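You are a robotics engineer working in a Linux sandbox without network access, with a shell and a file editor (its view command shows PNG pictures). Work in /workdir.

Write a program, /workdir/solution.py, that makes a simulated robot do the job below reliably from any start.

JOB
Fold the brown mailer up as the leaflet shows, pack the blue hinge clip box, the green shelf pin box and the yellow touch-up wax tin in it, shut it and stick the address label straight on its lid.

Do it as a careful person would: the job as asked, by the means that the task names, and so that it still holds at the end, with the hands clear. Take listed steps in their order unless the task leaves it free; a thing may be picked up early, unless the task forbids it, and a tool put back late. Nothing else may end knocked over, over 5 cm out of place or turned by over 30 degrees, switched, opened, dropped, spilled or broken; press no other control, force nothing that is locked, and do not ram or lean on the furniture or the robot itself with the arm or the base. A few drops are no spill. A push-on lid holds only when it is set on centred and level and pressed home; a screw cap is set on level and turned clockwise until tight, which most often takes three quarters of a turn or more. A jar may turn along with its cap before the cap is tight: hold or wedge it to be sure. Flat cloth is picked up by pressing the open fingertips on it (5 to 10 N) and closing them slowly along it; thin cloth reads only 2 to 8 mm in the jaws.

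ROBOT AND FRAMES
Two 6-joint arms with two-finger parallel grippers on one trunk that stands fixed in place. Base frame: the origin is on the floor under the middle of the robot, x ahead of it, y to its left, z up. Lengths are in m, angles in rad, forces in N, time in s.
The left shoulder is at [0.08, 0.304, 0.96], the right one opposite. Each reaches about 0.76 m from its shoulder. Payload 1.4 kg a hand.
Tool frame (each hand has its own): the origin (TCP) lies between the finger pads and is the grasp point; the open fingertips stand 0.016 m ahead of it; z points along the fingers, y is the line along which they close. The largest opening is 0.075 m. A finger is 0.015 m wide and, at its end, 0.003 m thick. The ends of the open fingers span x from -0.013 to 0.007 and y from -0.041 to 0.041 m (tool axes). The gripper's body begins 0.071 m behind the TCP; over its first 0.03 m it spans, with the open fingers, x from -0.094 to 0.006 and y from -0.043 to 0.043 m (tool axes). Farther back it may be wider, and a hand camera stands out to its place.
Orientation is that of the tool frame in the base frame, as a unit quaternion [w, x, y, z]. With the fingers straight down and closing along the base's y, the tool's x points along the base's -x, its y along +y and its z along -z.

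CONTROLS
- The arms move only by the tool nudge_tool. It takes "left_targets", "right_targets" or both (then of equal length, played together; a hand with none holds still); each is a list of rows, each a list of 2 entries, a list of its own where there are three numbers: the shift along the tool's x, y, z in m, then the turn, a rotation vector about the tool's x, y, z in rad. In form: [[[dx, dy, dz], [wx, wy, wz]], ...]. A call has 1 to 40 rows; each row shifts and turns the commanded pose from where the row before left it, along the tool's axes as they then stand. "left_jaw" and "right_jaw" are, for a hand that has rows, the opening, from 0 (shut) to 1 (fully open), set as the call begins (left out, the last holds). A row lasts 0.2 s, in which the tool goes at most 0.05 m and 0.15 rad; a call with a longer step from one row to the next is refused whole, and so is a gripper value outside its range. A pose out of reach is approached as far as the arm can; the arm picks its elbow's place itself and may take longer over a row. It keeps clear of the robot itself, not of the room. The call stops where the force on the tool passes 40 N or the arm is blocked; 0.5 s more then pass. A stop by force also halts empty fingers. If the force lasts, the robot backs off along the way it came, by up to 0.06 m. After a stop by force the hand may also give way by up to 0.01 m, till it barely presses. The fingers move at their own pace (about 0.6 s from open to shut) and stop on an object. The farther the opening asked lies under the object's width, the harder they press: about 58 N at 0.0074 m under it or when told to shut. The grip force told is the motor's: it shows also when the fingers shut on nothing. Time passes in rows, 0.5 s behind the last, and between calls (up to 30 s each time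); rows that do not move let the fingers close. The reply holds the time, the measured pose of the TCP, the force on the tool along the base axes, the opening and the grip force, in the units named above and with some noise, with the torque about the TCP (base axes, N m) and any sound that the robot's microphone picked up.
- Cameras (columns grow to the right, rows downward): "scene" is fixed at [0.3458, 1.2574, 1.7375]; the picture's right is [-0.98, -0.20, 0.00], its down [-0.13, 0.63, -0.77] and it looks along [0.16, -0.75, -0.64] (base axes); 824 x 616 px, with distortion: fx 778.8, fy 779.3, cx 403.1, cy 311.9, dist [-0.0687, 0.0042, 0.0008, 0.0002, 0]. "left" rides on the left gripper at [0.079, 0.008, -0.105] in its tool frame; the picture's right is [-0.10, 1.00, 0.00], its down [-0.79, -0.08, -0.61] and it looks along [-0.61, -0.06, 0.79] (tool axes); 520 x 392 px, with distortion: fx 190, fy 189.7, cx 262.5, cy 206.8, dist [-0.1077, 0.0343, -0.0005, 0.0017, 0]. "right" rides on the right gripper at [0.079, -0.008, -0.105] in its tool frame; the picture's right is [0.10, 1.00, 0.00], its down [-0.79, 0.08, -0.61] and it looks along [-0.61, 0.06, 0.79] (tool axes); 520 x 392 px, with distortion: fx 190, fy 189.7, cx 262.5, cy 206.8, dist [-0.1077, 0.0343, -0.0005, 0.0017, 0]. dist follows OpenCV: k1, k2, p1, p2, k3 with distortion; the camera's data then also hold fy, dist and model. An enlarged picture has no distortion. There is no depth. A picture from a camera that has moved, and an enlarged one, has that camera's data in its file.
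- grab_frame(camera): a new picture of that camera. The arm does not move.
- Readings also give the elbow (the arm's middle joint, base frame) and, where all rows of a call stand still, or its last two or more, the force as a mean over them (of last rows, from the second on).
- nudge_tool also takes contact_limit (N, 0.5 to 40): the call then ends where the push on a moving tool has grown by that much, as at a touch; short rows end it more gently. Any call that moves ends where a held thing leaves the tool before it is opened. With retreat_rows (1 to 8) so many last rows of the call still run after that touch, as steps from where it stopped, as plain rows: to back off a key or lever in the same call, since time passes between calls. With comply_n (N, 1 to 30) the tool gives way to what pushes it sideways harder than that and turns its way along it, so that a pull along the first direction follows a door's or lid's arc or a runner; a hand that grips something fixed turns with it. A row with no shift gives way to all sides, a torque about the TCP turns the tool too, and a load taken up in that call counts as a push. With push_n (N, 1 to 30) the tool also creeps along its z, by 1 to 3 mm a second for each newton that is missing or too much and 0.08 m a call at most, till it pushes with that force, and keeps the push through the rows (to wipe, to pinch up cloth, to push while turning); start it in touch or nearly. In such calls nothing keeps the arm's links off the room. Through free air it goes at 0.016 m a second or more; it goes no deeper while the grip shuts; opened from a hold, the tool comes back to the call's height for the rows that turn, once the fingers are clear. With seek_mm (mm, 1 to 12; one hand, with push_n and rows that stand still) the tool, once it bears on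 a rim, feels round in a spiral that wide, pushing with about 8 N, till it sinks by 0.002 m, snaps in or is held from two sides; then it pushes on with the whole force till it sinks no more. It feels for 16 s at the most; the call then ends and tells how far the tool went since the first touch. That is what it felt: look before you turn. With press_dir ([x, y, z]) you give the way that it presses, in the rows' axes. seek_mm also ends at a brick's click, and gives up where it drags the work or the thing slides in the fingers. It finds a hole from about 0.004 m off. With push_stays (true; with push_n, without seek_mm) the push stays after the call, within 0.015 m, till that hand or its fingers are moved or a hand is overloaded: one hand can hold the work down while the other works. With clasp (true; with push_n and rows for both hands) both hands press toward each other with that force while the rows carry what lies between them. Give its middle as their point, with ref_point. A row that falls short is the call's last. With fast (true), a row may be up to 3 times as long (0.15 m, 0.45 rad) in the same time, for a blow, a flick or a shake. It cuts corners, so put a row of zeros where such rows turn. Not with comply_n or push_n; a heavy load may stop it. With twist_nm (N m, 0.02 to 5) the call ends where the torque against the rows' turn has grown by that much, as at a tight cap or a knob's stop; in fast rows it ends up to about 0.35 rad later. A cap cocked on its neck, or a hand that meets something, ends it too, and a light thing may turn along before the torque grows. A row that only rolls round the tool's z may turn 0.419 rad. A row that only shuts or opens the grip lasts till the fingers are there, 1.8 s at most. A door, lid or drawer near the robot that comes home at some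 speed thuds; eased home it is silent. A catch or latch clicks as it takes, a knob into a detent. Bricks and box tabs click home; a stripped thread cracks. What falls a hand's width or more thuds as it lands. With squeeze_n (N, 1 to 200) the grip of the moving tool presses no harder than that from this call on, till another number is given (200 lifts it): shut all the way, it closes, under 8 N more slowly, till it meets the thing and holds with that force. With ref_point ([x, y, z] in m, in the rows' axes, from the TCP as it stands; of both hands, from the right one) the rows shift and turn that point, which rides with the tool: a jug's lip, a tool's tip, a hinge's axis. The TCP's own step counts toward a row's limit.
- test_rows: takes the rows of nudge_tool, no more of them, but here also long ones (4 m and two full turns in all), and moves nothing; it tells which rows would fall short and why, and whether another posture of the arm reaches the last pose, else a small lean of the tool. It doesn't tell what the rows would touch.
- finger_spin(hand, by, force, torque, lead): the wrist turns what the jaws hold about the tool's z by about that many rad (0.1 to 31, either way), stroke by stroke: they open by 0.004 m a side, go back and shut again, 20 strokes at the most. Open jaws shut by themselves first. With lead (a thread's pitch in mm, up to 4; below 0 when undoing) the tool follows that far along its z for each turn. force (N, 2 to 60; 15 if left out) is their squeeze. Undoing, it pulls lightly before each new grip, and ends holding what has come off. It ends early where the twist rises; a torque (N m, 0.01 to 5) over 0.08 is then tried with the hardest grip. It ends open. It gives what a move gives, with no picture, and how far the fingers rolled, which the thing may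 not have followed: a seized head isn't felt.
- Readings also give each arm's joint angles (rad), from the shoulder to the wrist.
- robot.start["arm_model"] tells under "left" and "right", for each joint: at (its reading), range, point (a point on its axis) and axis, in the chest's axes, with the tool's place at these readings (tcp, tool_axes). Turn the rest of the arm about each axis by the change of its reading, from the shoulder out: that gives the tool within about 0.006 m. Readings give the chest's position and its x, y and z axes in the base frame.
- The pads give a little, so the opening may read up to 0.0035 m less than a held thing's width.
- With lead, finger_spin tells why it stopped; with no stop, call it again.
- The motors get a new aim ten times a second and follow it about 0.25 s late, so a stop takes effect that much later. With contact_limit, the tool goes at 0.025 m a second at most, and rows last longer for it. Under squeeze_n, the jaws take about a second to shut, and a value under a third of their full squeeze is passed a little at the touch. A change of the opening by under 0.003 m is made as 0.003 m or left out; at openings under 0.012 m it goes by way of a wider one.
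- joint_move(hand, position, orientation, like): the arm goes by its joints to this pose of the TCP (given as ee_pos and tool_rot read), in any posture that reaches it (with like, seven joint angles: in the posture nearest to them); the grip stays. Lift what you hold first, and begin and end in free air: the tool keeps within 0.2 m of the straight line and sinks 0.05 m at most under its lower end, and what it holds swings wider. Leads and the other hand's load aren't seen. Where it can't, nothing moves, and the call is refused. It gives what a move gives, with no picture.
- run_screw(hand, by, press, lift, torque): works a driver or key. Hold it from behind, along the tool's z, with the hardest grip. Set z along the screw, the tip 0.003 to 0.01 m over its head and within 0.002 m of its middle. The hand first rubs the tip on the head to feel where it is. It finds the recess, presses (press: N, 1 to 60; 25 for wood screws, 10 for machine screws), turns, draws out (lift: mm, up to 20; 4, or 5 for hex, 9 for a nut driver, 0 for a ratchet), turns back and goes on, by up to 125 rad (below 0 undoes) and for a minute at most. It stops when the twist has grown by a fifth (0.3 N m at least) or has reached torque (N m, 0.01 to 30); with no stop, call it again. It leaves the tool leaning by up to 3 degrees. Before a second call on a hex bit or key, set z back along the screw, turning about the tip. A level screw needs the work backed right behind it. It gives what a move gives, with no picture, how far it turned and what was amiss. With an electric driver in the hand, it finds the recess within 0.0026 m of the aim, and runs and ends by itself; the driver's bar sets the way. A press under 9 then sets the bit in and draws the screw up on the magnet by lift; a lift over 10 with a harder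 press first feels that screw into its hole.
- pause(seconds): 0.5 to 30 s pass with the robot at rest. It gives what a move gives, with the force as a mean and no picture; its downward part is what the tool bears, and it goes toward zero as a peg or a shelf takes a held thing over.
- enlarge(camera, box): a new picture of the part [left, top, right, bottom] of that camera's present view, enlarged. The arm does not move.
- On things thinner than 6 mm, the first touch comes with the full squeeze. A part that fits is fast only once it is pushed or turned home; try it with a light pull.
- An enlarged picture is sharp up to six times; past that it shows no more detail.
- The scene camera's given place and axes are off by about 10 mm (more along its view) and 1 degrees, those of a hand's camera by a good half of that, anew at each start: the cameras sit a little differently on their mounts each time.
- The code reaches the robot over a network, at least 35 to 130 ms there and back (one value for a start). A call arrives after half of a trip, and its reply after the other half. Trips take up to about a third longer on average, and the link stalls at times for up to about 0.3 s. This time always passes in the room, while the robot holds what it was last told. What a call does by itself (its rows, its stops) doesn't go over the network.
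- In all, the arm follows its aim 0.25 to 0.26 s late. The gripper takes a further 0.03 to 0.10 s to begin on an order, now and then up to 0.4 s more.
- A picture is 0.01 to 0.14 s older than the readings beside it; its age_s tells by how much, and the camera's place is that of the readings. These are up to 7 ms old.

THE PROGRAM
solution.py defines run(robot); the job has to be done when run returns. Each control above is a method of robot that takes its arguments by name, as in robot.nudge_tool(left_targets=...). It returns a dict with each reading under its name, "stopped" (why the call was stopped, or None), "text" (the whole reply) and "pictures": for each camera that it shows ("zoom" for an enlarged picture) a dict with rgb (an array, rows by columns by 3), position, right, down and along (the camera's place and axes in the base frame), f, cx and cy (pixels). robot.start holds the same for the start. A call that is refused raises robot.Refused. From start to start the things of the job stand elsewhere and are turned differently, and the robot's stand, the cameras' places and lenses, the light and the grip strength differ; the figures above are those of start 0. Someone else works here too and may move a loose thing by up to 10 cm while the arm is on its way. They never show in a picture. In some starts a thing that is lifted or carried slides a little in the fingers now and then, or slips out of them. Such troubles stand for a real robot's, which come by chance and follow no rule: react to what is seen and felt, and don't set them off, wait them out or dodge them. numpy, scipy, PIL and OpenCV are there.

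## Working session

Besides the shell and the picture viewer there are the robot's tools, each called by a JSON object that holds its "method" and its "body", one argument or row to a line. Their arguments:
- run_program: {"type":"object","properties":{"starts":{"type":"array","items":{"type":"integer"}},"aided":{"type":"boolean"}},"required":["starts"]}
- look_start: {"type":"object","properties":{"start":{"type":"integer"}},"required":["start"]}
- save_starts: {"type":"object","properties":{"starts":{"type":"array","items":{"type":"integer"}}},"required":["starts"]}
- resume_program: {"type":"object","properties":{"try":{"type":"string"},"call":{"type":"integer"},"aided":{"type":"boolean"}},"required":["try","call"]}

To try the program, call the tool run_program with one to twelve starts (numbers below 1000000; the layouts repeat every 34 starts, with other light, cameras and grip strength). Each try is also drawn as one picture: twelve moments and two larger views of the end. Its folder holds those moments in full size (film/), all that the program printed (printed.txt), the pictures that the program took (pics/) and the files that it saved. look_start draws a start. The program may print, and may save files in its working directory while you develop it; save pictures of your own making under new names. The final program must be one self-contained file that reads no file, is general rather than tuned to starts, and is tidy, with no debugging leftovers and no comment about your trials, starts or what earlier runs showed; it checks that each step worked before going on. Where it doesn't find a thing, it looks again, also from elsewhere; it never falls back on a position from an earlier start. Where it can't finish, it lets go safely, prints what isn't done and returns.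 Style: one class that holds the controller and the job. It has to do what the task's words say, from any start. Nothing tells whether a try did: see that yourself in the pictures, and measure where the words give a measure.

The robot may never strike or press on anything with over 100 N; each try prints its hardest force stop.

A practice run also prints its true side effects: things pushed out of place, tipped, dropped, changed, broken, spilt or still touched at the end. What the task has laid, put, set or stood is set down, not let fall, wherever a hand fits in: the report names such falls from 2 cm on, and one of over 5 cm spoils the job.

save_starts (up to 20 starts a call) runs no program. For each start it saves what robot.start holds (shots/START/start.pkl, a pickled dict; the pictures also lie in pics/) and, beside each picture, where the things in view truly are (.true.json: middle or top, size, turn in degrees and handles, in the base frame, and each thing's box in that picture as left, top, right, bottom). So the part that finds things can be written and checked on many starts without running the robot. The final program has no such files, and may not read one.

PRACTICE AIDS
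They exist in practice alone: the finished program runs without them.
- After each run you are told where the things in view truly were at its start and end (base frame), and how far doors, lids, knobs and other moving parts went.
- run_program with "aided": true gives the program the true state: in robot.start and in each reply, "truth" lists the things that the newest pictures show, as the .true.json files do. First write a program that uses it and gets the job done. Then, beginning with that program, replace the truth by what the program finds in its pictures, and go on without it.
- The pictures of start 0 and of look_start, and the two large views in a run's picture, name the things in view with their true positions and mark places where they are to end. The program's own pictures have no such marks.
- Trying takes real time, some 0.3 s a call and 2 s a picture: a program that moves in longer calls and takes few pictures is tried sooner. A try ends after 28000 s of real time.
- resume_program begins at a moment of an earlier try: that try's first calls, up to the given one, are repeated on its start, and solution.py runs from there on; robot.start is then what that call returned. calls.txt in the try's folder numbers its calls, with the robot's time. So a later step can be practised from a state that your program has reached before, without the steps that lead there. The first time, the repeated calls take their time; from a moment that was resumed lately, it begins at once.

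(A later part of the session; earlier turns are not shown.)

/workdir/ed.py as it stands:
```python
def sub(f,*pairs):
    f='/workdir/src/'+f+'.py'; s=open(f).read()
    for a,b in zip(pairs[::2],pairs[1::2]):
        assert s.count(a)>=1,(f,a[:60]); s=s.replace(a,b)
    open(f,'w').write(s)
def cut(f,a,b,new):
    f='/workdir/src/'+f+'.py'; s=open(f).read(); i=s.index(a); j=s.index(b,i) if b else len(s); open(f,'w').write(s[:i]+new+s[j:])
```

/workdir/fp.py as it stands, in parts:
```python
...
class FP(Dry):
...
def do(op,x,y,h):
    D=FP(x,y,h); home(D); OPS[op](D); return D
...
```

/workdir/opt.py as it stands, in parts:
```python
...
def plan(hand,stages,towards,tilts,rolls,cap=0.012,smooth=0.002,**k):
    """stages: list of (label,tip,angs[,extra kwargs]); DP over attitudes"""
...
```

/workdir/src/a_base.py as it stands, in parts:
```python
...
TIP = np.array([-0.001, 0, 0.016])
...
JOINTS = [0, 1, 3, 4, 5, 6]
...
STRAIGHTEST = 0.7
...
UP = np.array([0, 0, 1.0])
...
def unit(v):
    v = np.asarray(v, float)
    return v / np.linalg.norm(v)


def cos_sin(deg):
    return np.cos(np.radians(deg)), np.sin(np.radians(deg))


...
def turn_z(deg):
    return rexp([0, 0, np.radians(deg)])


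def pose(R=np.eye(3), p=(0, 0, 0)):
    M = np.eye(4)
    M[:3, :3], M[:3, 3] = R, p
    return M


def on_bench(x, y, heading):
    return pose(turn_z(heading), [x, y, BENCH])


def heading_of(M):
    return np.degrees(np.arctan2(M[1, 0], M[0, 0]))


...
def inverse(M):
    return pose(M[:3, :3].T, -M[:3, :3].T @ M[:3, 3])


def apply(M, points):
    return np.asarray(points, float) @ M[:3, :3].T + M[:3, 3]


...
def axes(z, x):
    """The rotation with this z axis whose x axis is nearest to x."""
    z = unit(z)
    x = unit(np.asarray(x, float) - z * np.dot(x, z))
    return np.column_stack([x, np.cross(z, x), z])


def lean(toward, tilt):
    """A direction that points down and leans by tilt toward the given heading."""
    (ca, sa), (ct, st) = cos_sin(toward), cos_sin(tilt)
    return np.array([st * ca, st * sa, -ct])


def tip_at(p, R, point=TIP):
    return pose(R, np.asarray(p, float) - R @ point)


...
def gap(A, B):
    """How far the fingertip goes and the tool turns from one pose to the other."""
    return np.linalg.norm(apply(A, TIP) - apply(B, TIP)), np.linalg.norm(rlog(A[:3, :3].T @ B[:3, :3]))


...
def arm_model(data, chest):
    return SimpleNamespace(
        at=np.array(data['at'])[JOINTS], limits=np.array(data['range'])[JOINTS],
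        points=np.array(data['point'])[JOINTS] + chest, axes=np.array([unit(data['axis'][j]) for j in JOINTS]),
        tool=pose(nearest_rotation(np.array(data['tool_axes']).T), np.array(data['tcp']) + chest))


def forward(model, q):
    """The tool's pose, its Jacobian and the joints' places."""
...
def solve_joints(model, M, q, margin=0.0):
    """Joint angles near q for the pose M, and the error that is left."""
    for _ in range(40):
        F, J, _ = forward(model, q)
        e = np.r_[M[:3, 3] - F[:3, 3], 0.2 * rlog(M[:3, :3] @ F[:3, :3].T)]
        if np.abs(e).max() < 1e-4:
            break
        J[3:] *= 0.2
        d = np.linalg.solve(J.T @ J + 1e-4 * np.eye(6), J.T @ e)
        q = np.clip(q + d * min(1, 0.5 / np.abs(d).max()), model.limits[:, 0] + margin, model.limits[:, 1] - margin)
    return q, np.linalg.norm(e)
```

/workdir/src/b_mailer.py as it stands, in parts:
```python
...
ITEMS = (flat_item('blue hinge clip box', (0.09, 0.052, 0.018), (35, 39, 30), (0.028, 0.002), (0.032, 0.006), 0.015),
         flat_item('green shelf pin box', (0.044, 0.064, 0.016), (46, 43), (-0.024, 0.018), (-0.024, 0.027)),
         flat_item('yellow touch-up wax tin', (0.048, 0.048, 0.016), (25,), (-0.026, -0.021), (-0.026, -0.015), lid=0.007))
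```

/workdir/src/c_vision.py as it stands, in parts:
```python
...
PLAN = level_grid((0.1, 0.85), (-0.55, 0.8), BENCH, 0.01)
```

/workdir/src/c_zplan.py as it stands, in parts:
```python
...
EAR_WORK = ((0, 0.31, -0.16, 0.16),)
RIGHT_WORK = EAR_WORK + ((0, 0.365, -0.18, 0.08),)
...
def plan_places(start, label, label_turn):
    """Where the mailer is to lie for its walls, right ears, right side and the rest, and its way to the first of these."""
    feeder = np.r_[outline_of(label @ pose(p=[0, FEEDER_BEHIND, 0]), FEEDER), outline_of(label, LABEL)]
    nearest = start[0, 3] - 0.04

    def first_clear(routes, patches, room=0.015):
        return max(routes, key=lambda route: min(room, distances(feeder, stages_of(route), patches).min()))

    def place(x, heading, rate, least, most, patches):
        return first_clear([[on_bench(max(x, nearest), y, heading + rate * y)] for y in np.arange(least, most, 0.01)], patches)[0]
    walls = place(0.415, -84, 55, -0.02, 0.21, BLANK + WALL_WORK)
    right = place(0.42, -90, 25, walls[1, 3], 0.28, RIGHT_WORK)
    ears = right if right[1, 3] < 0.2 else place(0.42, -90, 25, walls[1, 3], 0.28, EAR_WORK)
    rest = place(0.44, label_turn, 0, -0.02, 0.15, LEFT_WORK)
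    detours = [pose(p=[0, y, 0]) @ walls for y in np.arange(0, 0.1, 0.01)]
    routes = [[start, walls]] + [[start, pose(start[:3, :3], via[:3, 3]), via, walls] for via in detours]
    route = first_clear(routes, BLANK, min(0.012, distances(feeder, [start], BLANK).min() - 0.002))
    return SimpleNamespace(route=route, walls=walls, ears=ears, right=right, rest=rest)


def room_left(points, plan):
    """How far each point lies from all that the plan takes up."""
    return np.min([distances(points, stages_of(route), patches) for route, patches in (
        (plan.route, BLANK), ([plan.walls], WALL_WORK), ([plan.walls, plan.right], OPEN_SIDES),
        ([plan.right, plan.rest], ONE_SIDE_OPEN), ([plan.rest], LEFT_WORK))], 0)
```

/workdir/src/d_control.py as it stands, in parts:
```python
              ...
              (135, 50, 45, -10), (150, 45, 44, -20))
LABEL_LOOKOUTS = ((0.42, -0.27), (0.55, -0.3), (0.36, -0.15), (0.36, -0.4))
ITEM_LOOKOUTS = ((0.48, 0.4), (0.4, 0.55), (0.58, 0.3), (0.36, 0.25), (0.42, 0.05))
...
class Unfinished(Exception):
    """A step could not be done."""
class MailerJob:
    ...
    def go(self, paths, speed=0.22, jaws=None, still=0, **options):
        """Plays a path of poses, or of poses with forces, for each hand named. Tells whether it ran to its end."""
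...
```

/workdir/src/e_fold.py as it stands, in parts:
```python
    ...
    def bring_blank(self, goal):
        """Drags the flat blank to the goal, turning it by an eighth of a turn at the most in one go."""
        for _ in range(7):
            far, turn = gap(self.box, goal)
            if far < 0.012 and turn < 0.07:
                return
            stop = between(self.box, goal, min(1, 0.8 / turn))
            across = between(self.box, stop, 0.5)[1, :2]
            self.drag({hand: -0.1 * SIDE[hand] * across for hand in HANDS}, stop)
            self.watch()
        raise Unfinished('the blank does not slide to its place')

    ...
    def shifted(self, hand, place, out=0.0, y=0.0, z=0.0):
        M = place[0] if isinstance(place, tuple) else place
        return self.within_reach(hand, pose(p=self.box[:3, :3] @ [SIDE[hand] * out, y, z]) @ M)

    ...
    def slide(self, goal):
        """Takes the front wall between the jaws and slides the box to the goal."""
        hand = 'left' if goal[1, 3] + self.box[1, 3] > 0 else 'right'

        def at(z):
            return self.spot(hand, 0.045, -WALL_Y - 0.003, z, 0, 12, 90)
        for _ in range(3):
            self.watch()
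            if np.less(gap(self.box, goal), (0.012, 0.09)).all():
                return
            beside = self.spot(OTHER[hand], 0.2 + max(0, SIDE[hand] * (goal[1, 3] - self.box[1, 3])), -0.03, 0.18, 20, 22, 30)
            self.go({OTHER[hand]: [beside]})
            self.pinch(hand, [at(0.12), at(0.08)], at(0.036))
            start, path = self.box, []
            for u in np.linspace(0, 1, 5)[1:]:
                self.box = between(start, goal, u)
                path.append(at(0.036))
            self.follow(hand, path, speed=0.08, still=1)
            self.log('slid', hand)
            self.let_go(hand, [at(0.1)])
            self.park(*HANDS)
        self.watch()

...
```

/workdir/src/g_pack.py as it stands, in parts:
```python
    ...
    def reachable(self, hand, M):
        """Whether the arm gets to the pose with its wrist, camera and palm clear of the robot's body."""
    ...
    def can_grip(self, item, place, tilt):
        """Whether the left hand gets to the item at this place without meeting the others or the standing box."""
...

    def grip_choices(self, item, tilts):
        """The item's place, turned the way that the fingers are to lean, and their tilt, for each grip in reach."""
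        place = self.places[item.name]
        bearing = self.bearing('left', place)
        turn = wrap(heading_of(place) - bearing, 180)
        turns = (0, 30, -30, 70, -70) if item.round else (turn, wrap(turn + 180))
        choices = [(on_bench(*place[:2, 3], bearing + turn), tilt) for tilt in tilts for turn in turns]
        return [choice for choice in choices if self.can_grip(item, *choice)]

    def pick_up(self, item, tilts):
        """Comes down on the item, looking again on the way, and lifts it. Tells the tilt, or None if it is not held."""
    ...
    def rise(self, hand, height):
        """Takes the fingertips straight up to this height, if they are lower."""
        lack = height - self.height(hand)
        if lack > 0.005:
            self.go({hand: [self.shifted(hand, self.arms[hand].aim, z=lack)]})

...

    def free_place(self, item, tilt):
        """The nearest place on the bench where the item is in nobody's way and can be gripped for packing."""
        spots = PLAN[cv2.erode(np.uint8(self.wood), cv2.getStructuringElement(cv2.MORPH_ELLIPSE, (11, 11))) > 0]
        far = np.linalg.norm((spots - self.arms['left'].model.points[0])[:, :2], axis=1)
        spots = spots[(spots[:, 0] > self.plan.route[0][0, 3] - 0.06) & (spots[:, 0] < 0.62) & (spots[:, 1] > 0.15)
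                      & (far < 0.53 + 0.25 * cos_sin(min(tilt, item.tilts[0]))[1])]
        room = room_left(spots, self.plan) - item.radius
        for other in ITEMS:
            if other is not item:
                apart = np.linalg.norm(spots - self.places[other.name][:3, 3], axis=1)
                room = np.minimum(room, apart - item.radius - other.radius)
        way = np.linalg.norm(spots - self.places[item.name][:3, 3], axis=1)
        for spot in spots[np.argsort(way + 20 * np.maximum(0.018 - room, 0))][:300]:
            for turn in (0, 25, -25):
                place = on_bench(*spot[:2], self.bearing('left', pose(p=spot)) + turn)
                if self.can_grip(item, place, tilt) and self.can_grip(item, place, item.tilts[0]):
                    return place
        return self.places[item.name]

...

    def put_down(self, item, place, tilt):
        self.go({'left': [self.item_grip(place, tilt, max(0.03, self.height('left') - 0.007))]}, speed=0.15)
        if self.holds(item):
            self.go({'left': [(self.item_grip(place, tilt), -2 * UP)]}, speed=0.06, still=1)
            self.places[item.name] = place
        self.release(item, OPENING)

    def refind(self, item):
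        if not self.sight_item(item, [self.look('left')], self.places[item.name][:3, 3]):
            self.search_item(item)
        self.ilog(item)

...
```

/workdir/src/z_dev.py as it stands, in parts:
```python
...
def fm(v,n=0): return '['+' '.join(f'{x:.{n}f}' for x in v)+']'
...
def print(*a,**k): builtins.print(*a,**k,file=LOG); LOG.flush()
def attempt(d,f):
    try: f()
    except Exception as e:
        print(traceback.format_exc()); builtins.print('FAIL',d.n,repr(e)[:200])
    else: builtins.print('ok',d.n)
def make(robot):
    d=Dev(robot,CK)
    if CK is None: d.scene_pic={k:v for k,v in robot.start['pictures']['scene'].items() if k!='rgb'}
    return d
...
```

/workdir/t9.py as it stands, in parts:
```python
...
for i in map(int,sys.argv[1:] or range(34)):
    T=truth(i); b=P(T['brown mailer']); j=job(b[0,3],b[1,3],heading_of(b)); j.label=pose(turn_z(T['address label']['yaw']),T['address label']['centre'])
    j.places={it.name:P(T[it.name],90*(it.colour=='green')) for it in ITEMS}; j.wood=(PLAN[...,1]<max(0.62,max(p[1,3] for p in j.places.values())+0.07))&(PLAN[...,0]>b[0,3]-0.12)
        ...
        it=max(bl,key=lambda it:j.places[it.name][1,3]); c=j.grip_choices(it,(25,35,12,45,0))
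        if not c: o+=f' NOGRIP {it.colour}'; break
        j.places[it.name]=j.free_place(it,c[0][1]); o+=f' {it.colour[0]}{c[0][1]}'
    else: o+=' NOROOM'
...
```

```bash
cd /workdir; python3 - <<'E'
from ed import *
sub('a_base',"    return SimpleNamespace(\n        at=np.array(data['at'])[JOINTS], limits=np.array(data['range'])[JOINTS],",
"    limits = np.array(data['range'])[JOINTS]\n    limits[2, 0] = STRAIGHTEST / 2\n    return SimpleNamespace(\n        at=np.array(data['at'])[JOINTS], limits=limits,")
sub('c_zplan',"place(0.415, -84, 55,","place(0.415, -87, 70,","place(0.42, -90, 25, walls[1, 3], 0.28, RIGHT_WORK)","place(0.42, -90, 30, walls[1, 3], 0.28, RIGHT_WORK)","place(0.42, -90, 25, walls[1, 3], 0.28, EAR_WORK)","place(0.42, -90, 40, walls[1, 3], 0.28, EAR_WORK)")
sub('e_fold',"turn < 0.07","turn < 0.05","(0.012, 0.09)","(0.012, 0.07)")
cut('g_pack',"    def free_place","    def put_down",'''    def free_spots(self, item, tilt):
        """The places on the bench that fingers at this tilt reach, the nearest ones that are in nobody's way first."""
        spots = PLAN[cv2.erode(np.uint8(self.wood), cv2.getStructuringElement(cv2.MORPH_ELLIPSE, (11, 11))) > 0]
        far = np.linalg.norm((spots - self.arms['left'].model.points[0])[:, :2], axis=1)
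        spots = spots[(spots[:, 0] > self.plan.route[0][0, 3] - 0.06) & (spots[:, 0] < 0.62) & (spots[:, 1] > 0.15)
                      & (far < 0.53 + 0.25 * cos_sin(tilt)[1])]
        room = np.minimum(room_left(spots, self.plan) - item.radius, self.apart(item, spots))
        way = np.linalg.norm(spots - self.places[item.name][:3, 3], axis=1)
        return spots[np.argsort(way + 20 * np.maximum(0.018 - room, 0))][:300]

    def apart(self, item, spots):
        """How much room the item would leave to the other ones at each of these spots."""
        return np.min([np.linalg.norm(spots - self.places[other.name][:3, 3], axis=1) - item.radius - other.radius
                       for other in ITEMS if other is not item], 0)

    def free_place(self, item, tilt):
        """Where to put the item that is held at this tilt, so that it can be gripped for packing."""
        for spot in self.free_spots(item, min(tilt, item.tilts[0])):
            for turn in (0, 25, -25):
                place = on_bench(*spot[:2], self.bearing('left', pose(p=spot)) + turn)
                if self.can_grip(item, place, tilt) and self.can_grip(item, place, item.tilts[0]):
                    return place
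        return self.places[item.name]

    def draw(self, item, press=6):
        """Presses the fingertips on an item that can't be gripped where it lies, and drags it to where it can."""
        hand, start = 'left', self.places[item.name]
        bearing, near = self.bearing(hand, start), min(self.apart(item, start[None, :3, 3])[0], 0) - 0.001
        goals = (spot for spot in self.free_spots(item, -10) if self.grip_choices(item, ASIDE_TILTS, pose(start[:3, :3], spot))
                 and self.apart(item, np.linspace(start[:3, 3], spot, 12)).min() > near)
        for goal in goals:
            for tilt, roll in ((20, 0), (35, 0), (0, 75), (0, -75)):
                R = axes(lean(bearing, tilt), turn_z(bearing + roll) @ [-1, 0, 0])
                first, last = (tip_at(p + UP * item.size[2], R) for p in (start[:3, 3], goal))
                if self.reachable(hand, first) and self.reachable(hand, last):
                    force = press * (0.4 * unit(goal - start[:3, 3] + 1e-6) - UP)
                    self.rise(hand, 0.11)
                    self.go({hand: [self.shifted(hand, first, z=z) for z in (0.08, 0.015)]}, jaws={hand: 0})
                    self.go({hand: [first, (first, -press * UP), (first, force), (last, force), last]}, speed=0.06, still=1)
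                    self.places[item.name] = pose(start[:3, :3], goal)
                    return
        raise Unfinished(f'the {item.name} is out of reach')

    def set_aside(self, item):
        """One try to move the item to a free place."""
        if not self.grip_choices(item, ASIDE_TILTS):
            self.draw(item)
        elif (tilt := self.pick_up(item, ASIDE_TILTS)) is not None:
            self.put_down(item, self.free_place(item, tilt), tilt)
        self.rise('left', 0.09)
        self.refind(item)

''')
sub('g_pack',"    def grip_choices(self, item, tilts):","    def grip_choices(self, item, tilts, place=None):","        place = self.places[item.name]\n        bearing","        place = self.places[item.name] if place is None else place\n        bearing")
sub('d_control',"LABEL_LOOKOUTS =","ASIDE_TILTS = (25, 35, 12, 45, 0)\nLABEL_LOOKOUTS =")
E
python3 - <<'E'
s=open('/workdir/t9.py').read()
s=s.replace("        if not c: o+=f' NOGRIP {it.colour}'; break\n","        if not c: j.draw(it); o+=f' draw {it.colour} {fm(j.places[it.name][:2,3]*100)}'; continue\n")
s=s.replace("            if not c: o+=f' NOGRIP {it.colour}'\n            else:","            if not c: j.draw(it); o+=f' draw {it.colour} {fm(j.places[it.name][:2,3]*100)}'; c=j.grip_choices(it,ASIDE_TILTS)\n            if not j.grip_choices(it,it.tilts):")
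s=s.replace("j=job(b[0,3],b[1,3],heading_of(b));","j=FP(b[0,3],b[1,3],heading_of(b));")
open('/workdir/t9.py','w').write(s)
E
(timeout 550 python3 t9.py 0 2 4 6 8 9 11 > /tmp/a.txt 2>&1 & timeout 550 python3 t9.py 18 20 22 25 31 33 > /tmp/b.txt 2>&1; wait); cat /tmp/a.txt /tmp/b.txt | cut -c1-200
cat > e1.py <<'E'
def run(robot):
    d=make(robot); attempt(d,d.work)
E
./mk e1.py
```

```text
0 y13,22,27,7 c1  | y35 | back:rlean-17 rears:rlean-9,rIK-98 rside:rlean-9
2 y9,19,25,5 c1  b25 y25 g12 | | back:rlean-9 rears:rIK-23 rside:rlean-9
4 y-2,8,8,-2 c1  | y35 | front:lIK-3
6 y5,14,20,-1 c1  y25 | draw green [47 56] |
8 y-1,16,16,-2 c-1  b25 g25 | y35 |
9 y14,24,28,10 c1  b25 g25 | | back:rlean-17 rears:rlean-10,rIK-64 rside:rlean-9
11 y8,17,22,2 c1  g25 draw blue [53 42] b25 | | back:rlean-9
18 y7,19,24,5 c1  b25 | y45 | back:rlean-9 rears:rIK-23
20 y4,15,20,0 c1  b25 | draw green [28 44] g12 |
22 y10,19,25,4 c1  b25 draw green [51 48] | | back:rlean-9 rears:rIK-23 rside:rlean-9
25 y0,17,17,-2 c1  b25 y25 | draw green [52 44] |
31 y8,17,22,2 c1  b25 | y35 | back:rlean-13,llean-11 rears:rIK-57 rside:rlean-9
33 y14,24,28,10 c1  y25 b25 | | back:rlean-17 rears:rlean-10,rIK-64 rside:rlean-9
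```

```bash
cd /workdir; python3 - <<'E'
from ed import *
sub('a_base',"        q = np.clip(q + d * min(1","        if q[2] + d[2] < model.limits[2, 0] + margin:\n            J[:, 2], step = 0, d[2]\n            d = np.linalg.solve(J.T @ J + 1e-4 * np.eye(6), J.T @ e)\n            d[2] = step\n        q = np.clip(q + d * min(1",
"model.limits[:, 1] - margin)\n    return q","model.limits[:, 1] - margin)\n    return q")
E
python3 - <<'E'
from ed import *
sub('a_base',"        if q[2] + d[2] < model.limits[2, 0] + margin:\n            J[:, 2], step = 0, d[2]\n            d = np.linalg.solve(J.T @ J + 1e-4 * np.eye(6), J.T @ e)\n            d[2] = step\n",
"        if d[2] < 0 and q[2] <= model.limits[2, 0] + margin:\n            J[:, 2] = 0\n            d = np.linalg.solve(J.T @ J + 1e-4 * np.eye(6), J.T @ e)\n")
E
cat > /tmp/t.py <<'E'
exec(open('/workdir/t9.py').read().split("for i in map")[0])
o=FP.send
def send(s,c,j,op):
    for aim,F,q,Mc in s.rec['right']:
        e=gap(forward(s.arms['right'].model,q)[0],aim)
        if e[0]>0.002 or e[1]>0.03: print(fm(apply(inverse(s.box)@aim,TIP)*1e3),fm(np.degrees(q)),fm(e,3))
    return o(s,c,j,op)
FP.send=send
D=do('rears',0.423,0.22,-81)
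E
python3 /tmp/t.py | head -20
```

```text
[135 -5 145] [37 68 20 77 70 24] [0.002 0.014]
[137 3 140] [35 69 20 76 67 30] [0.004 0.024]
[138 12 135] [34 71 20 75 65 36] [0.005 0.031]
[140 20 130] [32 72 20 74 63 42] [0.005 0.036]
[142 28 125] [31 73 20 72 60 49] [0.005 0.038]
[143 36 121] [30 75 20 71 58 55] [0.005 0.037]
[145 45 116] [28 76 20 70 56 62] [0.005 0.034]
[146 53 111] [27 77 20 68 54 68] [0.004 0.029]
[148 61 106] [26 79 20 67 52 75] [0.003 0.021]
```

```bash
cd /workdir; ./mk e1.py
```

```text
(no output)
```

{"method": "run_program", "body": {
  "starts": [32,1,3,5,8,2],
  "aided": true
}}

```text
start 32: the program ran to its end; ended at 937 s after 541 calls; force stops 0; side effects: none; picture: runs/078_start32/film.png
truly, at the start (base frame, m): brown mailer middle [0.418, -0.009, 0.741], turned -96.0 degrees; blue hinge clip box middle [0.505, 0.387, 0.749], turned 174.0 degrees; brown mailer inside top [0.422, -0.01, 0.743], turned -96.0 degrees; green shelf pin box middle [0.487, 0.286, 0.748], turned 15.0 degrees; yellow touch-up wax tin middle [0.572, 0.26, 0.748], turned -102.0 degrees; address label middle [0.525, -0.321, 0.815], turned -111.0 degrees; brown mailer left front ear middle [0.347, 0.118, 0.741], turned to -0.0 degrees (shut 90.0, open 0.0); brown mailer left inner wall middle [0.438, 0.183, 0.741], turned to 0.0 degrees (shut 90.0, open 0.0); brown mailer left wall top middle [0.434, 0.151, 0.741], turned to 0.0 degrees (shut 90.0, open 0.0); brown mailer right inner wall middle [0.399, -0.202, 0.741], turned to 0.0 degrees (shut 90.0, open 0.0); brown mailer left outer wall middle [0.431, 0.118, 0.741], turned to -0.0 degrees (shut 90.0, open 0.0); label feeder middle [0.565, -0.336, 0.777], turned -111.0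 degrees; brown mailer right wall top middle [0.403, -0.17, 0.741], turned to 0.0 degrees (shut 90.0, open 0.0); brown mailer right front ear middle [0.323, -0.12, 0.741], turned to -0.0 degrees (shut 90.0, open 0.0); brown mailer front wall middle [0.334, -0.001, 0.741], turned to 0.0 degrees (shut 90.0, open 0.0); brown mailer left back ear middle [0.513, 0.101, 0.741], turned to 0.0 degrees (shut 90.0, open 0.0)
truly, at the end (base frame, m): address label middle [0.438, -0.032, 0.8], turned -90.0 degrees; brown mailer right wall top middle [0.438, -0.103, 0.801], turned to 89.0 degrees (shut 90.0, open 0.0); brown mailer left wall top middle [0.433, 0.088, 0.801], turned to 86.7 degrees (shut 90.0, open 0.0); brown mailer right lid wing middle [0.438, -0.092, 0.777], turned to 95.7 degrees (shut 90.0, open 0.0); brown mailer left lid wing middle [0.434, 0.08, 0.777], turned to 89.0 degrees (shut 90.0, open 0.0); brown mailer right outer wall middle [0.438, -0.106, 0.771], turned to 89.5 degrees (shut 90.0, open 0.0); brown mailer left outer wall middle [0.433, 0.091, 0.771], turned to 89.5 degrees (shut 90.0, open 0.0); brown mailer right inner wall middle [0.438, -0.099, 0.772], turned to 90.3 degrees (shut 90.0, open 0.0); brown mailer left inner wall middle [0.433, 0.084, 0.772], turned to 92.6 degrees (shut 90.0, open 0.0); brown mailer lid middle [0.436, -0.008, 0.798], turned to 91.3 degrees (shut 90.0, open 0.0); brown mailer front wall middle [0.38, -0.009, 0.771], turned to 89.3 degrees (shut 90.0, open 0.0); brown mailer tuck flap middle [0.383, -0.009, 0.77], turned to 88.3 degrees (shut 90.0, open 0.0); brown mailer back wall middle [0.49, -0.006, 0.771], turned to 91.2 degrees (shut 90.0, open 0.0); label feeder middle [0.565, -0.336, 0.777], turned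 -111.0 degrees
truly, parts that move: brown mailer left front ear turns from 90 (shut) to 0 (open) degrees: -0 at the start, -21.2 to 172 on the way, 89.5 at the end; brown mailer left inner wall turns from 90 (shut) to 0 (open) degrees: 0 at the start, 0 to 94.2 on the way, 92.6 at the end; brown mailer left wall top turns from 90 (shut) to 0 (open) degrees: 0 at the start, 0 to 96.4 on the way, 86.7 at the end; brown mailer right inner wall turns from 90 (shut) to 0 (open) degrees: 0 at the start, 0 to 112.1 on the way, 90.3 at the end; brown mailer left outer wall turns from 90 (shut) to 0 (open) degrees: -0 at the start, -0.7 to 90.4 on the way, 89.5 at the end; brown mailer right wall top turns from 90 (shut) to 0 (open) degrees: 0 at the start, 0 to 90.4 on the way, 89 at the end; brown mailer right front ear turns from 90 (shut) to 0 (open) degrees: -0 at the start, -20.4 to 172 on the way, 89.5 at the end; brown mailer front wall turns from 90 (shut) to 0 (open) degrees: 0 at the start, 0 to 143.6 on the way, 89.3 at the end
ok 541

start 1: the program ran to its end; ended at 578 s after 345 calls; force stops 0; side effects: sp box is still touched; picture: runs/078_start1/film.png
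truly, at the start (base frame, m): brown mailer middle [0.353, 0.119, 0.741], turned -93.0 degrees; blue hinge clip box middle [0.417, 0.512, 0.749], turned -102.0 degrees; brown mailer inside top [0.357, 0.118, 0.743], turned -93.0 degrees; green shelf pin box middle [0.34, 0.408, 0.748], turned 164.0 degrees; yellow touch-up wax tin middle [0.479, 0.364, 0.748], turned 93.0 degrees; address label middle [0.341, -0.273, 0.815], turned -97.0 degrees; brown mailer right front ear middle [0.263, 0.004, 0.741], turned to -0.0 degrees (shut 90.0, open 0.0); brown mailer right outer wall middle [0.346, -0.009, 0.741], turned to -0.0 degrees (shut 90.0, open 0.0); brown mailer right wall top middle [0.344, -0.042, 0.741], turned to 0.0 degrees (shut 90.0, open 0.0); brown mailer right inner wall middle [0.342, -0.074, 0.741], turned to 0.0 degrees (shut 90.0, open 0.0); brown mailer left inner wall middle [0.365, 0.311, 0.741], turned to 0.0 degrees (shut 90.0, open 0.0); brown mailer left front ear middle [0.277, 0.243, 0.741], turned to -0.0 degrees (shut 90.0, open 0.0); brown mailer front wall middle [0.269, 0.124, 0.741], turned to 0.0 degrees (shut 90.0, open 0.0); brown mailer left wall top middle [0.363, 0.279, 0.741], turned to 0.0 degrees (shut 90.0, open 0.0); brown mailer left outer wall middle [0.361, 0.246, 0.741], turned to -0.0 degrees (shut 90.0, open 0.0); brown mailer right back ear middle [0.43, -0.005, 0.741], turned to 0.0 degrees (shut 90.0, open 0.0)
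truly, at the end (base frame, m): brown mailer middle [0.424, 0.181, 0.741], turned -85.0 degrees; blue hinge clip box middle [0.417, 0.512, 0.749], turned -102.0 degrees; brown mailer inside top [0.428, 0.181, 0.743], turned -85.0 degrees; green shelf pin box middle [0.297, 0.503, 0.748], turned 155.0 degrees; yellow touch-up wax tin middle [0.506, 0.392, 0.748], turned 96.0 degrees; address label middle [0.341, -0.273, 0.815], turned -97.0 degrees; brown mailer front wall middle [0.365, 0.176, 0.771], turned to 83.0 degrees (shut 90.0, open 0.0); brown mailer left front ear middle [0.382, 0.273, 0.772], turned to 89.6 degrees (shut 90.0, open 0.0); brown mailer back wall middle [0.483, 0.186, 0.771], turned to 83.0 degrees (shut 90.0, open 0.0); brown mailer left back ear middle [0.451, 0.279, 0.772], turned to 87.7 degrees (shut 90.0, open 0.0); brown mailer left outer wall middle [0.413, 0.308, 0.742], turned to 0.2 degrees (shut 90.0, open 0.0); brown mailer right inner wall middle [0.432, 0.09, 0.773], turned to 103.3 degrees (shut 90.0, open 0.0); brown mailer right front ear middle [0.397, 0.083, 0.772], turned to 89.5 degrees (shut 90.0, open 0.0); brown mailer right outer wall middle [0.432, 0.083, 0.771], turned to 89.6 degrees (shut 90.0, open 0.0); brown mailer right wall top middle [0.432, 0.086, 0.801], turned to 75.8 degrees (shut 90.0, open 0.0); brown mailer right lid wing middle [0.504, 0.078, 0.854], turned to -0.3 degrees (shut 90.0, open 0.0)
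truly, parts that move: brown mailer right front ear turns from 90 (shut) to 0 (open) degrees: -0 at the start, -14.8 to 172 on the way, 89.5 at the end; brown mailer right outer wall turns from 90 (shut) to 0 (open) degrees: -0 at the start, -0 to 92.5 on the way, 89.6 at the end; brown mailer right wall top turns from 90 (shut) to 0 (open) degrees: 0 at the start, 0 to 77.3 on the way, 75.8 at the end; brown mailer right inner wall turns from 90 (shut) to 0 (open) degrees: 0 at the start, 0 to 116.7 on the way, 103.3 at the end; brown mailer left inner wall turns from 90 (shut) to 0 (open) degrees: 0 at the start, -0.1 to 0 on the way, -0.1 at the end; brown mailer left front ear turns from 90 (shut) to 0 (open) degrees: -0 at the start, -17.2 to 172 on the way, 89.6 at the end; brown mailer front wall turns from 90 (shut) to 0 (open) degrees: 0 at the start, 0 to 141.9 on the way, 83 at the end; brown mailer left wall top turns from 90 (shut) to 0 (open) degrees: 0 at the start, -0.1 to 0.3 on the way, 0.3 at the end
FAIL 345 Unfinished('the right side wall is not locked')

start 3: the program ran to its end; ended at 1076 s after 651 calls; force stops 2, the hardest at 40 N; side effects: none; picture: runs/078_start3/film.png
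truly, at the start (base frame, m): brown mailer middle [0.424, 0.002, 0.741], turned -120.0 degrees; blue hinge clip box middle [0.464, 0.3, 0.749], turned -30.0 degrees; brown mailer inside top [0.428, 0.0, 0.743], turned -120.0 degrees; green shelf pin box middle [0.318, 0.218, 0.748], turned -6.0 degrees; yellow touch-up wax tin middle [0.624, 0.415, 0.748], turned -108.0 degrees; address label middle [0.353, -0.305, 0.815], turned -70.0 degrees; brown mailer right outer wall middle [0.36, -0.109, 0.741], turned to -0.0 degrees (shut 90.0, open 0.0); brown mailer right front ear middle [0.292, -0.059, 0.741], turned to -0.0 degrees (shut 90.0, open 0.0); brown mailer right wall top middle [0.344, -0.137, 0.741], turned to 0.0 degrees (shut 90.0, open 0.0); brown mailer right inner wall middle [0.328, -0.165, 0.741], turned to 0.0 degrees (shut 90.0, open 0.0); brown mailer right back ear middle [0.437, -0.143, 0.741], turned to 0.0 degrees (shut 90.0, open 0.0); brown mailer front wall middle [0.351, 0.045, 0.741], turned to 0.0 degrees (shut 90.0, open 0.0); label feeder middle [0.393, -0.29, 0.777], turned -70.0 degrees; brown mailer back wall middle [0.498, -0.04, 0.741], turned to -0.0 degrees (shut 90.0, open 0.0); brown mailer left front ear middle [0.411, 0.148, 0.741], turned to -0.0 degrees (shut 90.0, open 0.0); brown mailer right lid wing middle [0.517, -0.176, 0.741], turned to 0.0 degrees (shut 90.0, open 0.0)
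truly, at the end (base frame, m): address label middle [0.353, -0.305, 0.815], turned -70.0 degrees; brown mailer left wall top middle [0.434, 0.082, 0.801], turned to 81.5 degrees (shut 90.0, open 0.0); brown mailer left lid wing middle [0.434, 0.074, 0.777], turned to 89.1 degrees (shut 90.0, open 0.0); brown mailer left outer wall middle [0.435, 0.085, 0.771], turned to 89.6 degrees (shut 90.0, open 0.0); label feeder middle [0.393, -0.29, 0.777], turned -70.0 degrees; brown mailer lid middle [0.421, -0.012, 0.798], turned to 91.2 degrees (shut 90.0, open 0.0); brown mailer front wall middle [0.365, -0.004, 0.771], turned to 89.2 degrees (shut 90.0, open 0.0); brown mailer tuck flap middle [0.368, -0.005, 0.77], turned to 88.3 degrees (shut 90.0, open 0.0); brown mailer back wall middle [0.475, -0.02, 0.771], turned to 91.2 degrees (shut 90.0, open 0.0); brown mailer right wall top middle [0.407, -0.106, 0.801], turned to 88.0 degrees (shut 90.0, open 0.0); brown mailer right inner wall middle [0.408, -0.103, 0.772], turned to 91.3 degrees (shut 90.0, open 0.0); brown mailer right outer wall middle [0.407, -0.11, 0.771], turned to 89.5 degrees (shut 90.0, open 0.0)
truly, parts that move: brown mailer right outer wall turns from 90 (shut) to 0 (open) degrees: -0 at the start, -0 to 92.9 on the way, 89.5 at the end; brown mailer right front ear turns from 90 (shut) to 0 (open) degrees: -0 at the start, -14 to 172 on the way, 89.5 at the end; brown mailer right wall top turns from 90 (shut) to 0 (open) degrees: 0 at the start, 0 to 89.6 on the way, 88 at the end; brown mailer right inner wall turns from 90 (shut) to 0 (open) degrees: 0 at the start, 0 to 117.8 on the way, 91.3 at the end; brown mailer right back ear turns from 90 (shut) to 0 (open) degrees: 0 at the start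, -6 to 172 on the way, 89.5 at the end; brown mailer front wall turns from 90 (shut) to 0 (open) degrees: 0 at the start, 0 to 141.5 on the way, 89.2 at the end; brown mailer back wall turns from 90 (shut) to 0 (open) degrees: -0 at the start, -0 to 142.6 on the way, 91.2 at the end; brown mailer left front ear turns from 90 (shut) to 0 (open) degrees: -0 at the start, -16.1 to 172 on the way, 89.5 at the end
FAIL 651 Unfinished('the label does not come off the feeder')

start 5: the program ran to its end; ended at 1183 s after 712 calls; force stops 0; side effects: none; picture: runs/078_start5/film.png
truly, at the start (base frame, m): brown mailer middle [0.487, -0.029, 0.741], turned -89.0 degrees; blue hinge clip box middle [0.533, 0.279, 0.749], turned 75.0 degrees; brown mailer inside top [0.491, -0.029, 0.743], turned -89.0 degrees; green shelf pin box middle [0.56, 0.418, 0.748], turned 2.0 degrees; yellow touch-up wax tin middle [0.678, 0.25, 0.748], turned -14.0 degrees; address label middle [0.65, -0.299, 0.815], turned -87.0 degrees; brown mailer right inner wall middle [0.49, -0.222, 0.741], turned to 0.0 degrees (shut 90.0, open 0.0); brown mailer right front ear middle [0.405, -0.15, 0.741], turned to -0.0 degrees (shut 90.0, open 0.0); brown mailer right wall top middle [0.49, -0.19, 0.741], turned to 0.0 degrees (shut 90.0, open 0.0); brown mailer right outer wall middle [0.489, -0.157, 0.741], turned to -0.0 degrees (shut 90.0, open 0.0)
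truly, at the end (base frame, m): brown mailer middle [0.433, 0.052, 0.741], turned -126.0 degrees; blue hinge clip box middle [0.414, 0.019, 0.752], turned -33.0 degrees; brown mailer inside top [0.437, 0.049, 0.743], turned -126.0 degrees; green shelf pin box middle [0.474, 0.064, 0.751], turned -126.0 degrees; yellow touch-up wax tin middle [0.433, 0.096, 0.751], turned -47.0 degrees; address label middle [0.378, -0.01, 0.848], turned -115.0 degrees; brown mailer right lid wing middle [0.382, -0.016, 0.815], turned to 94.6 degrees (shut 90.0, open 0.0); brown mailer left lid wing middle [0.482, 0.124, 0.815], turned to 89.0 degrees (shut 90.0, open 0.0); brown mailer right wall top middle [0.378, -0.026, 0.801], turned to 82.4 degrees (shut 90.0, open 0.0); brown mailer left wall top middle [0.489, 0.129, 0.801], turned to 81.9 degrees (shut 90.0, open 0.0); brown mailer right outer wall middle [0.376, -0.028, 0.771], turned to 89.6 degrees (shut 90.0, open 0.0); brown mailer tuck flap middle [0.387, 0.085, 0.854], turned to 56.5 degrees (shut 90.0, open 0.0); brown mailer left outer wall middle [0.491, 0.132, 0.771], turned to 89.6 degrees (shut 90.0, open 0.0); brown mailer lid middle [0.442, 0.046, 0.832], turned to 53.2 degrees (shut 90.0, open 0.0); brown mailer front wall middle [0.389, 0.084, 0.771], turned to 90.9 degrees (shut 90.0, open 0.0); brown mailer back wall middle [0.478, 0.02, 0.771], turned to 91.3 degrees (shut 90.0, open 0.0)
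truly, parts that move: brown mailer right inner wall turns from 90 (shut) to 0 (open) degrees: 0 at the start, 0 to 112.1 on the way, 96.8 at the end; brown mailer right front ear turns from 90 (shut) to 0 (open) degrees: -0 at the start, -27.9 to 172 on the way, 89.5 at the end; brown mailer right wall top turns from 90 (shut) to 0 (open) degrees: 0 at the start, 0 to 84.2 on the way, 82.4 at the end; brown mailer right outer wall turns from 90 (shut) to 0 (open) degrees: -0 at the start, -0 to 91.9 on the way, 89.6 at the end; brown mailer left inner wall turns from 90 (shut) to 0 (open) degrees: 0 at the start, -0.1 to 111.3 on the way, 97.3 at the end; brown mailer left wall top turns from 90 (shut) to 0 (open) degrees: 0 at the start, 0 to 96.1 on the way, 81.9 at the end; brown mailer left outer wall turns from 90 (shut) to 0 (open) degrees: -0 at the start, -0 to 90.4 on the way, 89.6 at the end; brown mailer left front ear turns from 90 (shut) to 0 (open) degrees: -0 at the start, -27.9 to 172 on the way, 89.5 at the end
ok 712

start 8: the program ran to its end; ended at 516 s after 273 calls; force stops 0; side effects: sp box is still touched; picture: runs/078_start8/film.png
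truly, at the start (base frame, m): brown mailer middle [0.434, 0.033, 0.741], turned -84.0 degrees; blue hinge clip box middle [0.5, 0.41, 0.749], turned -137.0 degrees; brown mailer inside top [0.438, 0.034, 0.743], turned -84.0 degrees; green shelf pin box middle [0.577, 0.298, 0.748], turned -100.0 degrees; yellow touch-up wax tin middle [0.675, 0.327, 0.748], turned -100.0 degrees; address label middle [0.487, -0.321, 0.815], turned -54.0 degrees; brown mailer right front ear middle [0.362, -0.093, 0.741], turned to -0.0 degrees (shut 90.0, open 0.0); brown mailer front wall middle [0.35, 0.025, 0.741], turned to -0.0 degrees (shut 90.0, open 0.0); brown mailer left inner wall middle [0.415, 0.226, 0.741], turned to 0.0 degrees (shut 90.0, open 0.0); brown mailer left wall top middle [0.418, 0.194, 0.741], turned to 0.0 degrees (shut 90.0, open 0.0); brown mailer left front ear middle [0.339, 0.144, 0.741], turned to -0.0 degrees (shut 90.0, open 0.0); brown mailer left outer wall middle [0.422, 0.161, 0.741], turned to -0.0 degrees (shut 90.0, open 0.0); brown mailer right outer wall middle [0.446, -0.094, 0.741], turned to -0.0 degrees (shut 90.0, open 0.0); brown mailer right wall top middle [0.449, -0.127, 0.741], turned to 0.0 degrees (shut 90.0, open 0.0); brown mailer right inner wall middle [0.452, -0.159, 0.741], turned to 0.0 degrees (shut 90.0, open 0.0); brown mailer left back ear middle [0.506, 0.16, 0.741], turned to 0.0 degrees (shut 90.0, open 0.0)
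truly, at the end (base frame, m): brown mailer middle [0.419, -0.016, 0.741], turned -90.0 degrees; blue hinge clip box middle [0.537, 0.402, 0.749], turned -168.0 degrees; brown mailer inside top [0.423, -0.016, 0.743], turned -90.0 degrees; green shelf pin box middle [0.567, 0.502, 0.748], turned -71.0 degrees; yellow touch-up wax tin middle [0.675, 0.327, 0.748], turned -100.0 degrees; address label middle [0.487, -0.321, 0.815], turned -54.0 degrees; brown mailer back wall middle [0.478, -0.016, 0.771], turned to 82.3 degrees (shut 90.0, open 0.0); brown mailer right back ear middle [0.481, -0.135, 0.769], turned to -5.3 degrees (shut 90.0, open 0.0); brown mailer right outer wall middle [0.419, -0.144, 0.741], turned to 0.0 degrees (shut 90.0, open 0.0); brown mailer front wall middle [0.362, -0.017, 0.771], turned to 87.2 degrees (shut 90.0, open 0.0); brown mailer right front ear middle [0.357, -0.136, 0.769], turned to -13.2 degrees (shut 90.0, open 0.0); brown mailer lid middle [0.49, -0.016, 0.853], turned to -0.8 degrees (shut 90.0, open 0.0); brown mailer right wall top middle [0.42, -0.177, 0.742], turned to 0.0 degrees (shut 90.0, open 0.0); brown mailer left lid wing middle [0.489, 0.093, 0.854], turned to 0.6 degrees (shut 90.0, open 0.0); brown mailer right lid wing middle [0.491, -0.124, 0.854], turned to 0.0 degrees (shut 90.0, open 0.0); brown mailer left front ear middle [0.358, 0.102, 0.769], turned to -7.2 degrees (shut 90.0, open 0.0)
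truly, parts that move: brown mailer right front ear turns from 90 (shut) to 0 (open) degrees: -0 at the start, -27.5 to 2.1 on the way, -13.2 at the end; brown mailer front wall turns from 90 (shut) to 0 (open) degrees: -0 at the start, -0.1 to 146.1 on the way, 87.2 at the end; brown mailer left inner wall turns from 90 (shut) to 0 (open) degrees: 0 at the start, 0 to 0 on the way, -0 at the end; brown mailer left wall top turns from 90 (shut) to 0 (open) degrees: 0 at the start, 0 to 0.3 on the way, 0.2 at the end; brown mailer left front ear turns from 90 (shut) to 0 (open) degrees: -0 at the start, -27.8 to 43.7 on the way, -7.2 at the end; brown mailer left outer wall turns from 90 (shut) to 0 (open) degrees: -0 at the start, -0 to 0.2 on the way, -0 at the end; brown mailer right outer wall turns from 90 (shut) to 0 (open) degrees: -0 at the start, -0 to 0.9 on the way, 0 at the end; brown mailer right wall top turns from 90 (shut) to 0 (open) degrees: 0 at the start, 0 to 0.1 on the way, 0 at the end
FAIL 273 Unfinished('the front wall does not stand')

start 2: the program ran to its end; ended at 786 s after 466 calls; force stops 1, the hardest at 40 N; side effects: sp box is still touched; picture: runs/078_start2/film.png
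truly, at the start (base frame, m): brown mailer middle [0.44, 0.025, 0.741], turned -105.0 degrees; blue hinge clip box middle [0.376, 0.5, 0.749], turned -57.0 degrees; brown mailer inside top [0.444, 0.024, 0.743], turned -105.0 degrees; green shelf pin box middle [0.312, 0.257, 0.748], turned 71.0 degrees; yellow touch-up wax tin middle [0.381, 0.376, 0.748], turned -171.0 degrees; address label middle [0.475, -0.23, 0.815], turned -59.0 degrees; brown mailer left front ear middle [0.391, 0.162, 0.741], turned to -0.0 degrees (shut 90.0, open 0.0); brown mailer left wall top middle [0.482, 0.18, 0.741], turned to 0.0 degrees (shut 90.0, open 0.0); brown mailer left inner wall middle [0.491, 0.211, 0.741], turned to 0.0 degrees (shut 90.0, open 0.0); brown mailer left outer wall middle [0.474, 0.148, 0.741], turned to -0.0 degrees (shut 90.0, open 0.0); brown mailer front wall middle [0.358, 0.047, 0.741], turned to 0.0 degrees (shut 90.0, open 0.0); brown mailer right inner wall middle [0.39, -0.162, 0.741], turned to 0.0 degrees (shut 90.0, open 0.0); label feeder middle [0.512, -0.208, 0.777], turned -59.0 degrees; brown mailer left back ear middle [0.552, 0.118, 0.741], turned to 0.0 degrees (shut 90.0, open 0.0); brown mailer right wall top middle [0.398, -0.131, 0.741], turned to 0.0 degrees (shut 90.0, open 0.0); brown mailer right front ear middle [0.328, -0.069, 0.741], turned to -0.0 degrees (shut 90.0, open 0.0)
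truly, at the end (base frame, m): brown mailer middle [0.446, 0.043, 0.741], turned -91.0 degrees; blue hinge clip box middle [0.436, 0.545, 0.749], turned 33.0 degrees; brown mailer inside top [0.45, 0.043, 0.743], turned -91.0 degrees; green shelf pin box middle [0.385, 0.625, 0.748], turned 135.0 degrees; yellow touch-up wax tin middle [0.498, 0.468, 0.748], turned -164.0 degrees; brown mailer front wall middle [0.39, 0.044, 0.771], turned to 89.3 degrees (shut 90.0, open 0.0); brown mailer right inner wall middle [0.444, -0.048, 0.773], turned to 98.7 degrees (shut 90.0, open 0.0); brown mailer back wall middle [0.5, 0.042, 0.771], turned to 91.3 degrees (shut 90.0, open 0.0); brown mailer right front ear middle [0.412, -0.051, 0.77], turned to 89.5 degrees (shut 90.0, open 0.0); brown mailer right outer wall middle [0.444, -0.055, 0.771], turned to 89.6 degrees (shut 90.0, open 0.0); brown mailer right wall top middle [0.444, -0.052, 0.801], turned to 80.5 degrees (shut 90.0, open 0.0); brown mailer left lid wing middle [0.51, 0.148, 0.856], turned to -30.8 degrees (shut 90.0, open 0.0); brown mailer left front ear middle [0.416, 0.14, 0.77], turned to 87.0 degrees (shut 90.0, open 0.0); brown mailer lid middle [0.497, 0.042, 0.854], turned to 1.5 degrees (shut 90.0, open 0.0); brown mailer left back ear middle [0.478, 0.14, 0.769], turned to 85.6 degrees (shut 90.0, open 0.0); brown mailer right lid wing middle [0.495, -0.066, 0.855], turned to -0.4 degrees (shut 90.0, open 0.0)
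truly, parts that move: brown mailer left front ear turns from 90 (shut) to 0 (open) degrees: -0 at the start, -17.6 to 172 on the way, 87 at the end; brown mailer left wall top turns from 90 (shut) to 0 (open) degrees: 0 at the start, -0.3 to 14.4 on the way, 3.9 at the end; brown mailer left inner wall turns from 90 (shut) to 0 (open) degrees: 0 at the start, 0 to 48 on the way, 22.1 at the end; brown mailer left outer wall turns from 90 (shut) to 0 (open) degrees: -0 at the start, -0 to 22.5 on the way, 17.6 at the end; brown mailer front wall turns from 90 (shut) to 0 (open) degrees: 0 at the start, 0 to 142.1 on the way, 89.3 at the end; brown mailer right inner wall turns from 90 (shut) to 0 (open) degrees: 0 at the start, -1.8 to 112.4 on the way, 98.7 at the end; brown mailer left back ear turns from 90 (shut) to 0 (open) degrees: 0 at the start, -21.7 to 172 on the way, 85.6 at the end; brown mailer right wall top turns from 90 (shut) to 0 (open) degrees: 0 at the start, -4.8 to 80.5 on the way, 80.5 at the end
FAIL 466 Unfinished('the left side wall does not come up')
```

```bash
cd /workdir; sed -n '/== ears/,$p' runs/078_start1/log.txt | grep -v "^ \+File\|^    " | cut -c1-170 | head -70
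```

```text
== ears call 283 t=464
289 rim [60.3 -0.5] r tip[203 -3 4] err[0 -3 -0] F[-8 -0 1]  dbox[-2 5 0]
290 lifted [33.2 49.8] r tip[176 -3 54] err[5 -3 -4] F[-6 -0 -1] riw=38 rwt=19 dbox[-2 5 0]
291 left r tip[209 -0 61] err[1 -0 -1] F[0 -0 0] riw=15 rwt=5 dbox[-2 5 0]
294 around r tip[183 -24 23] err[2 -4 -3] F[0 -0 0] riw=18 row=2 rwt=8 dbox[-2 5 0]
295 shut 0.0022 r tip[185 -23 31] err[-0 -3 -1] F[1 -0 1] riw=26 row=6 rwt=12 dbox[-2 5 0]
297 dwelt 0.0026 r tip[99 -23 99] err[-1 -3 -0] F[-2 -0 2] rbe=89 riw=4 row=87 rwt=2 dbox[-2 5 0]
302 over r tip[110 4 67] err[-8 -3 8] F[-1 0 0] riw=16 row=90 rwt=9 dbox[-2 5 0]
304 rolled r tip[71 22 45] err[-5 -4 9] F[-3 2 -3] rbe=108 rfe=108 riw=73 row=92 rwt=47 dbox[-3 5 1]
305 shut 0.0086 37.5 r tip[94 26 36] err[-1 -0 6] F[-1 2 -4] rbe=90 rfe=90 riw=114 row=90 rwt=66 dbox[-3 6 1]
308 rubbed r tip[95 24 19] err[-4 -2 4] F[7 2 -7]  dbox[-3 6 1]
309 palm 8 r tip[95 24 19] err[-4 -2 6] F[7 2 -10]  dbox[-3 6 1]
310 palm 14 r tip[95 23 17] err[-4 -3 4] F[7 2 -14] riw=112 rwt=68 dbox[-3 6 1]
311 palm 19 r tip[95 23 13] err[-4 -3 0] F[8 2 -16] riw=110 rwt=70 dbox[-3 6 1]
315 recog row:49 rwt:41 riw:60 | rbe=87 riw=67 row=61 rwt=39 dbox[-3 6 1]
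317 over r tip[110 3 66] err[-8 -4 7] F[-1 0 -0]  dbox[-3 6 1]
319 rolled r tip[74 15 32] err[-2 -11 -4] F[-2 1 -2] rbe=93 rfe=93 riw=84 row=91 rwt=49 dbox[-3 6 1]
320 shut 0.0086 33.5 r tip[94 21 27] err[-1 -5 -3] F[-0 1 -2] rbe=90 rfe=90 riw=117 rwt=63 dbox[-3 6 1]
323 rubbed r tip[95 20 19] err[-4 -6 4] F[6 3 -8] riw=114 rwt=66 dbox[-3 6 1]
324 palm 8 r tip[95 20 18] err[-4 -6 5] F[7 4 -11]  dbox[-3 6 1]
325 palm 14 r tip[95 19 16] err[-4 -7 3] F[7 4 -14] riw=111 rwt=69 dbox[-3 6 1]
326 palm 19 r tip[96 18 11] err[-3 -8 -2] F[8 3 -17] riw=109 rwt=72 dbox[-3 6 1]
330 recog row:49 rwt:41 riw:61 | rbe=87 rfe=88 riw=69 row=58 rwt=40 dbox[-3 6 1]
332 over r tip[111 4 63] err[-7 -3 4] F[-1 1 -0]  dbox[-3 6 1]
334 rolled r tip[74 16 30] err[-2 -10 -6] F[-2 1 -1] rbe=90 rfe=90 riw=86 row=90 rwt=50 dbox[-3 6 1]
335 shut 0.0086 33.3 r tip[94 21 28] err[-1 -5 -2] F[-0 1 -2] riw=117 rwt=63 dbox[-3 6 1]
338 rubbed r tip[96 20 18] err[-3 -6 3] F[6 3 -8] riw=113 rwt=67 dbox[-3 6 1]
339 palm 8 r tip[95 20 17] err[-4 -6 4] F[7 3 -10] riw=111 rwt=69 dbox[-3 6 1]
340 palm 14 r tip[96 19 16] err[-3 -7 3] F[7 3 -14] riw=109 rwt=71 dbox[-3 6 1]
341 palm 19 r tip[95 19 12] err[-4 -7 -1] F[8 3 -17] riw=105 rwt=75 dbox[-3 6 1]
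345 recog row:62 rwt:41 riw:60 | riw=103 dbox[-3 6 1]
Traceback (most recent call last):
<run_path>.Unfinished: the right side wall is not locked
```

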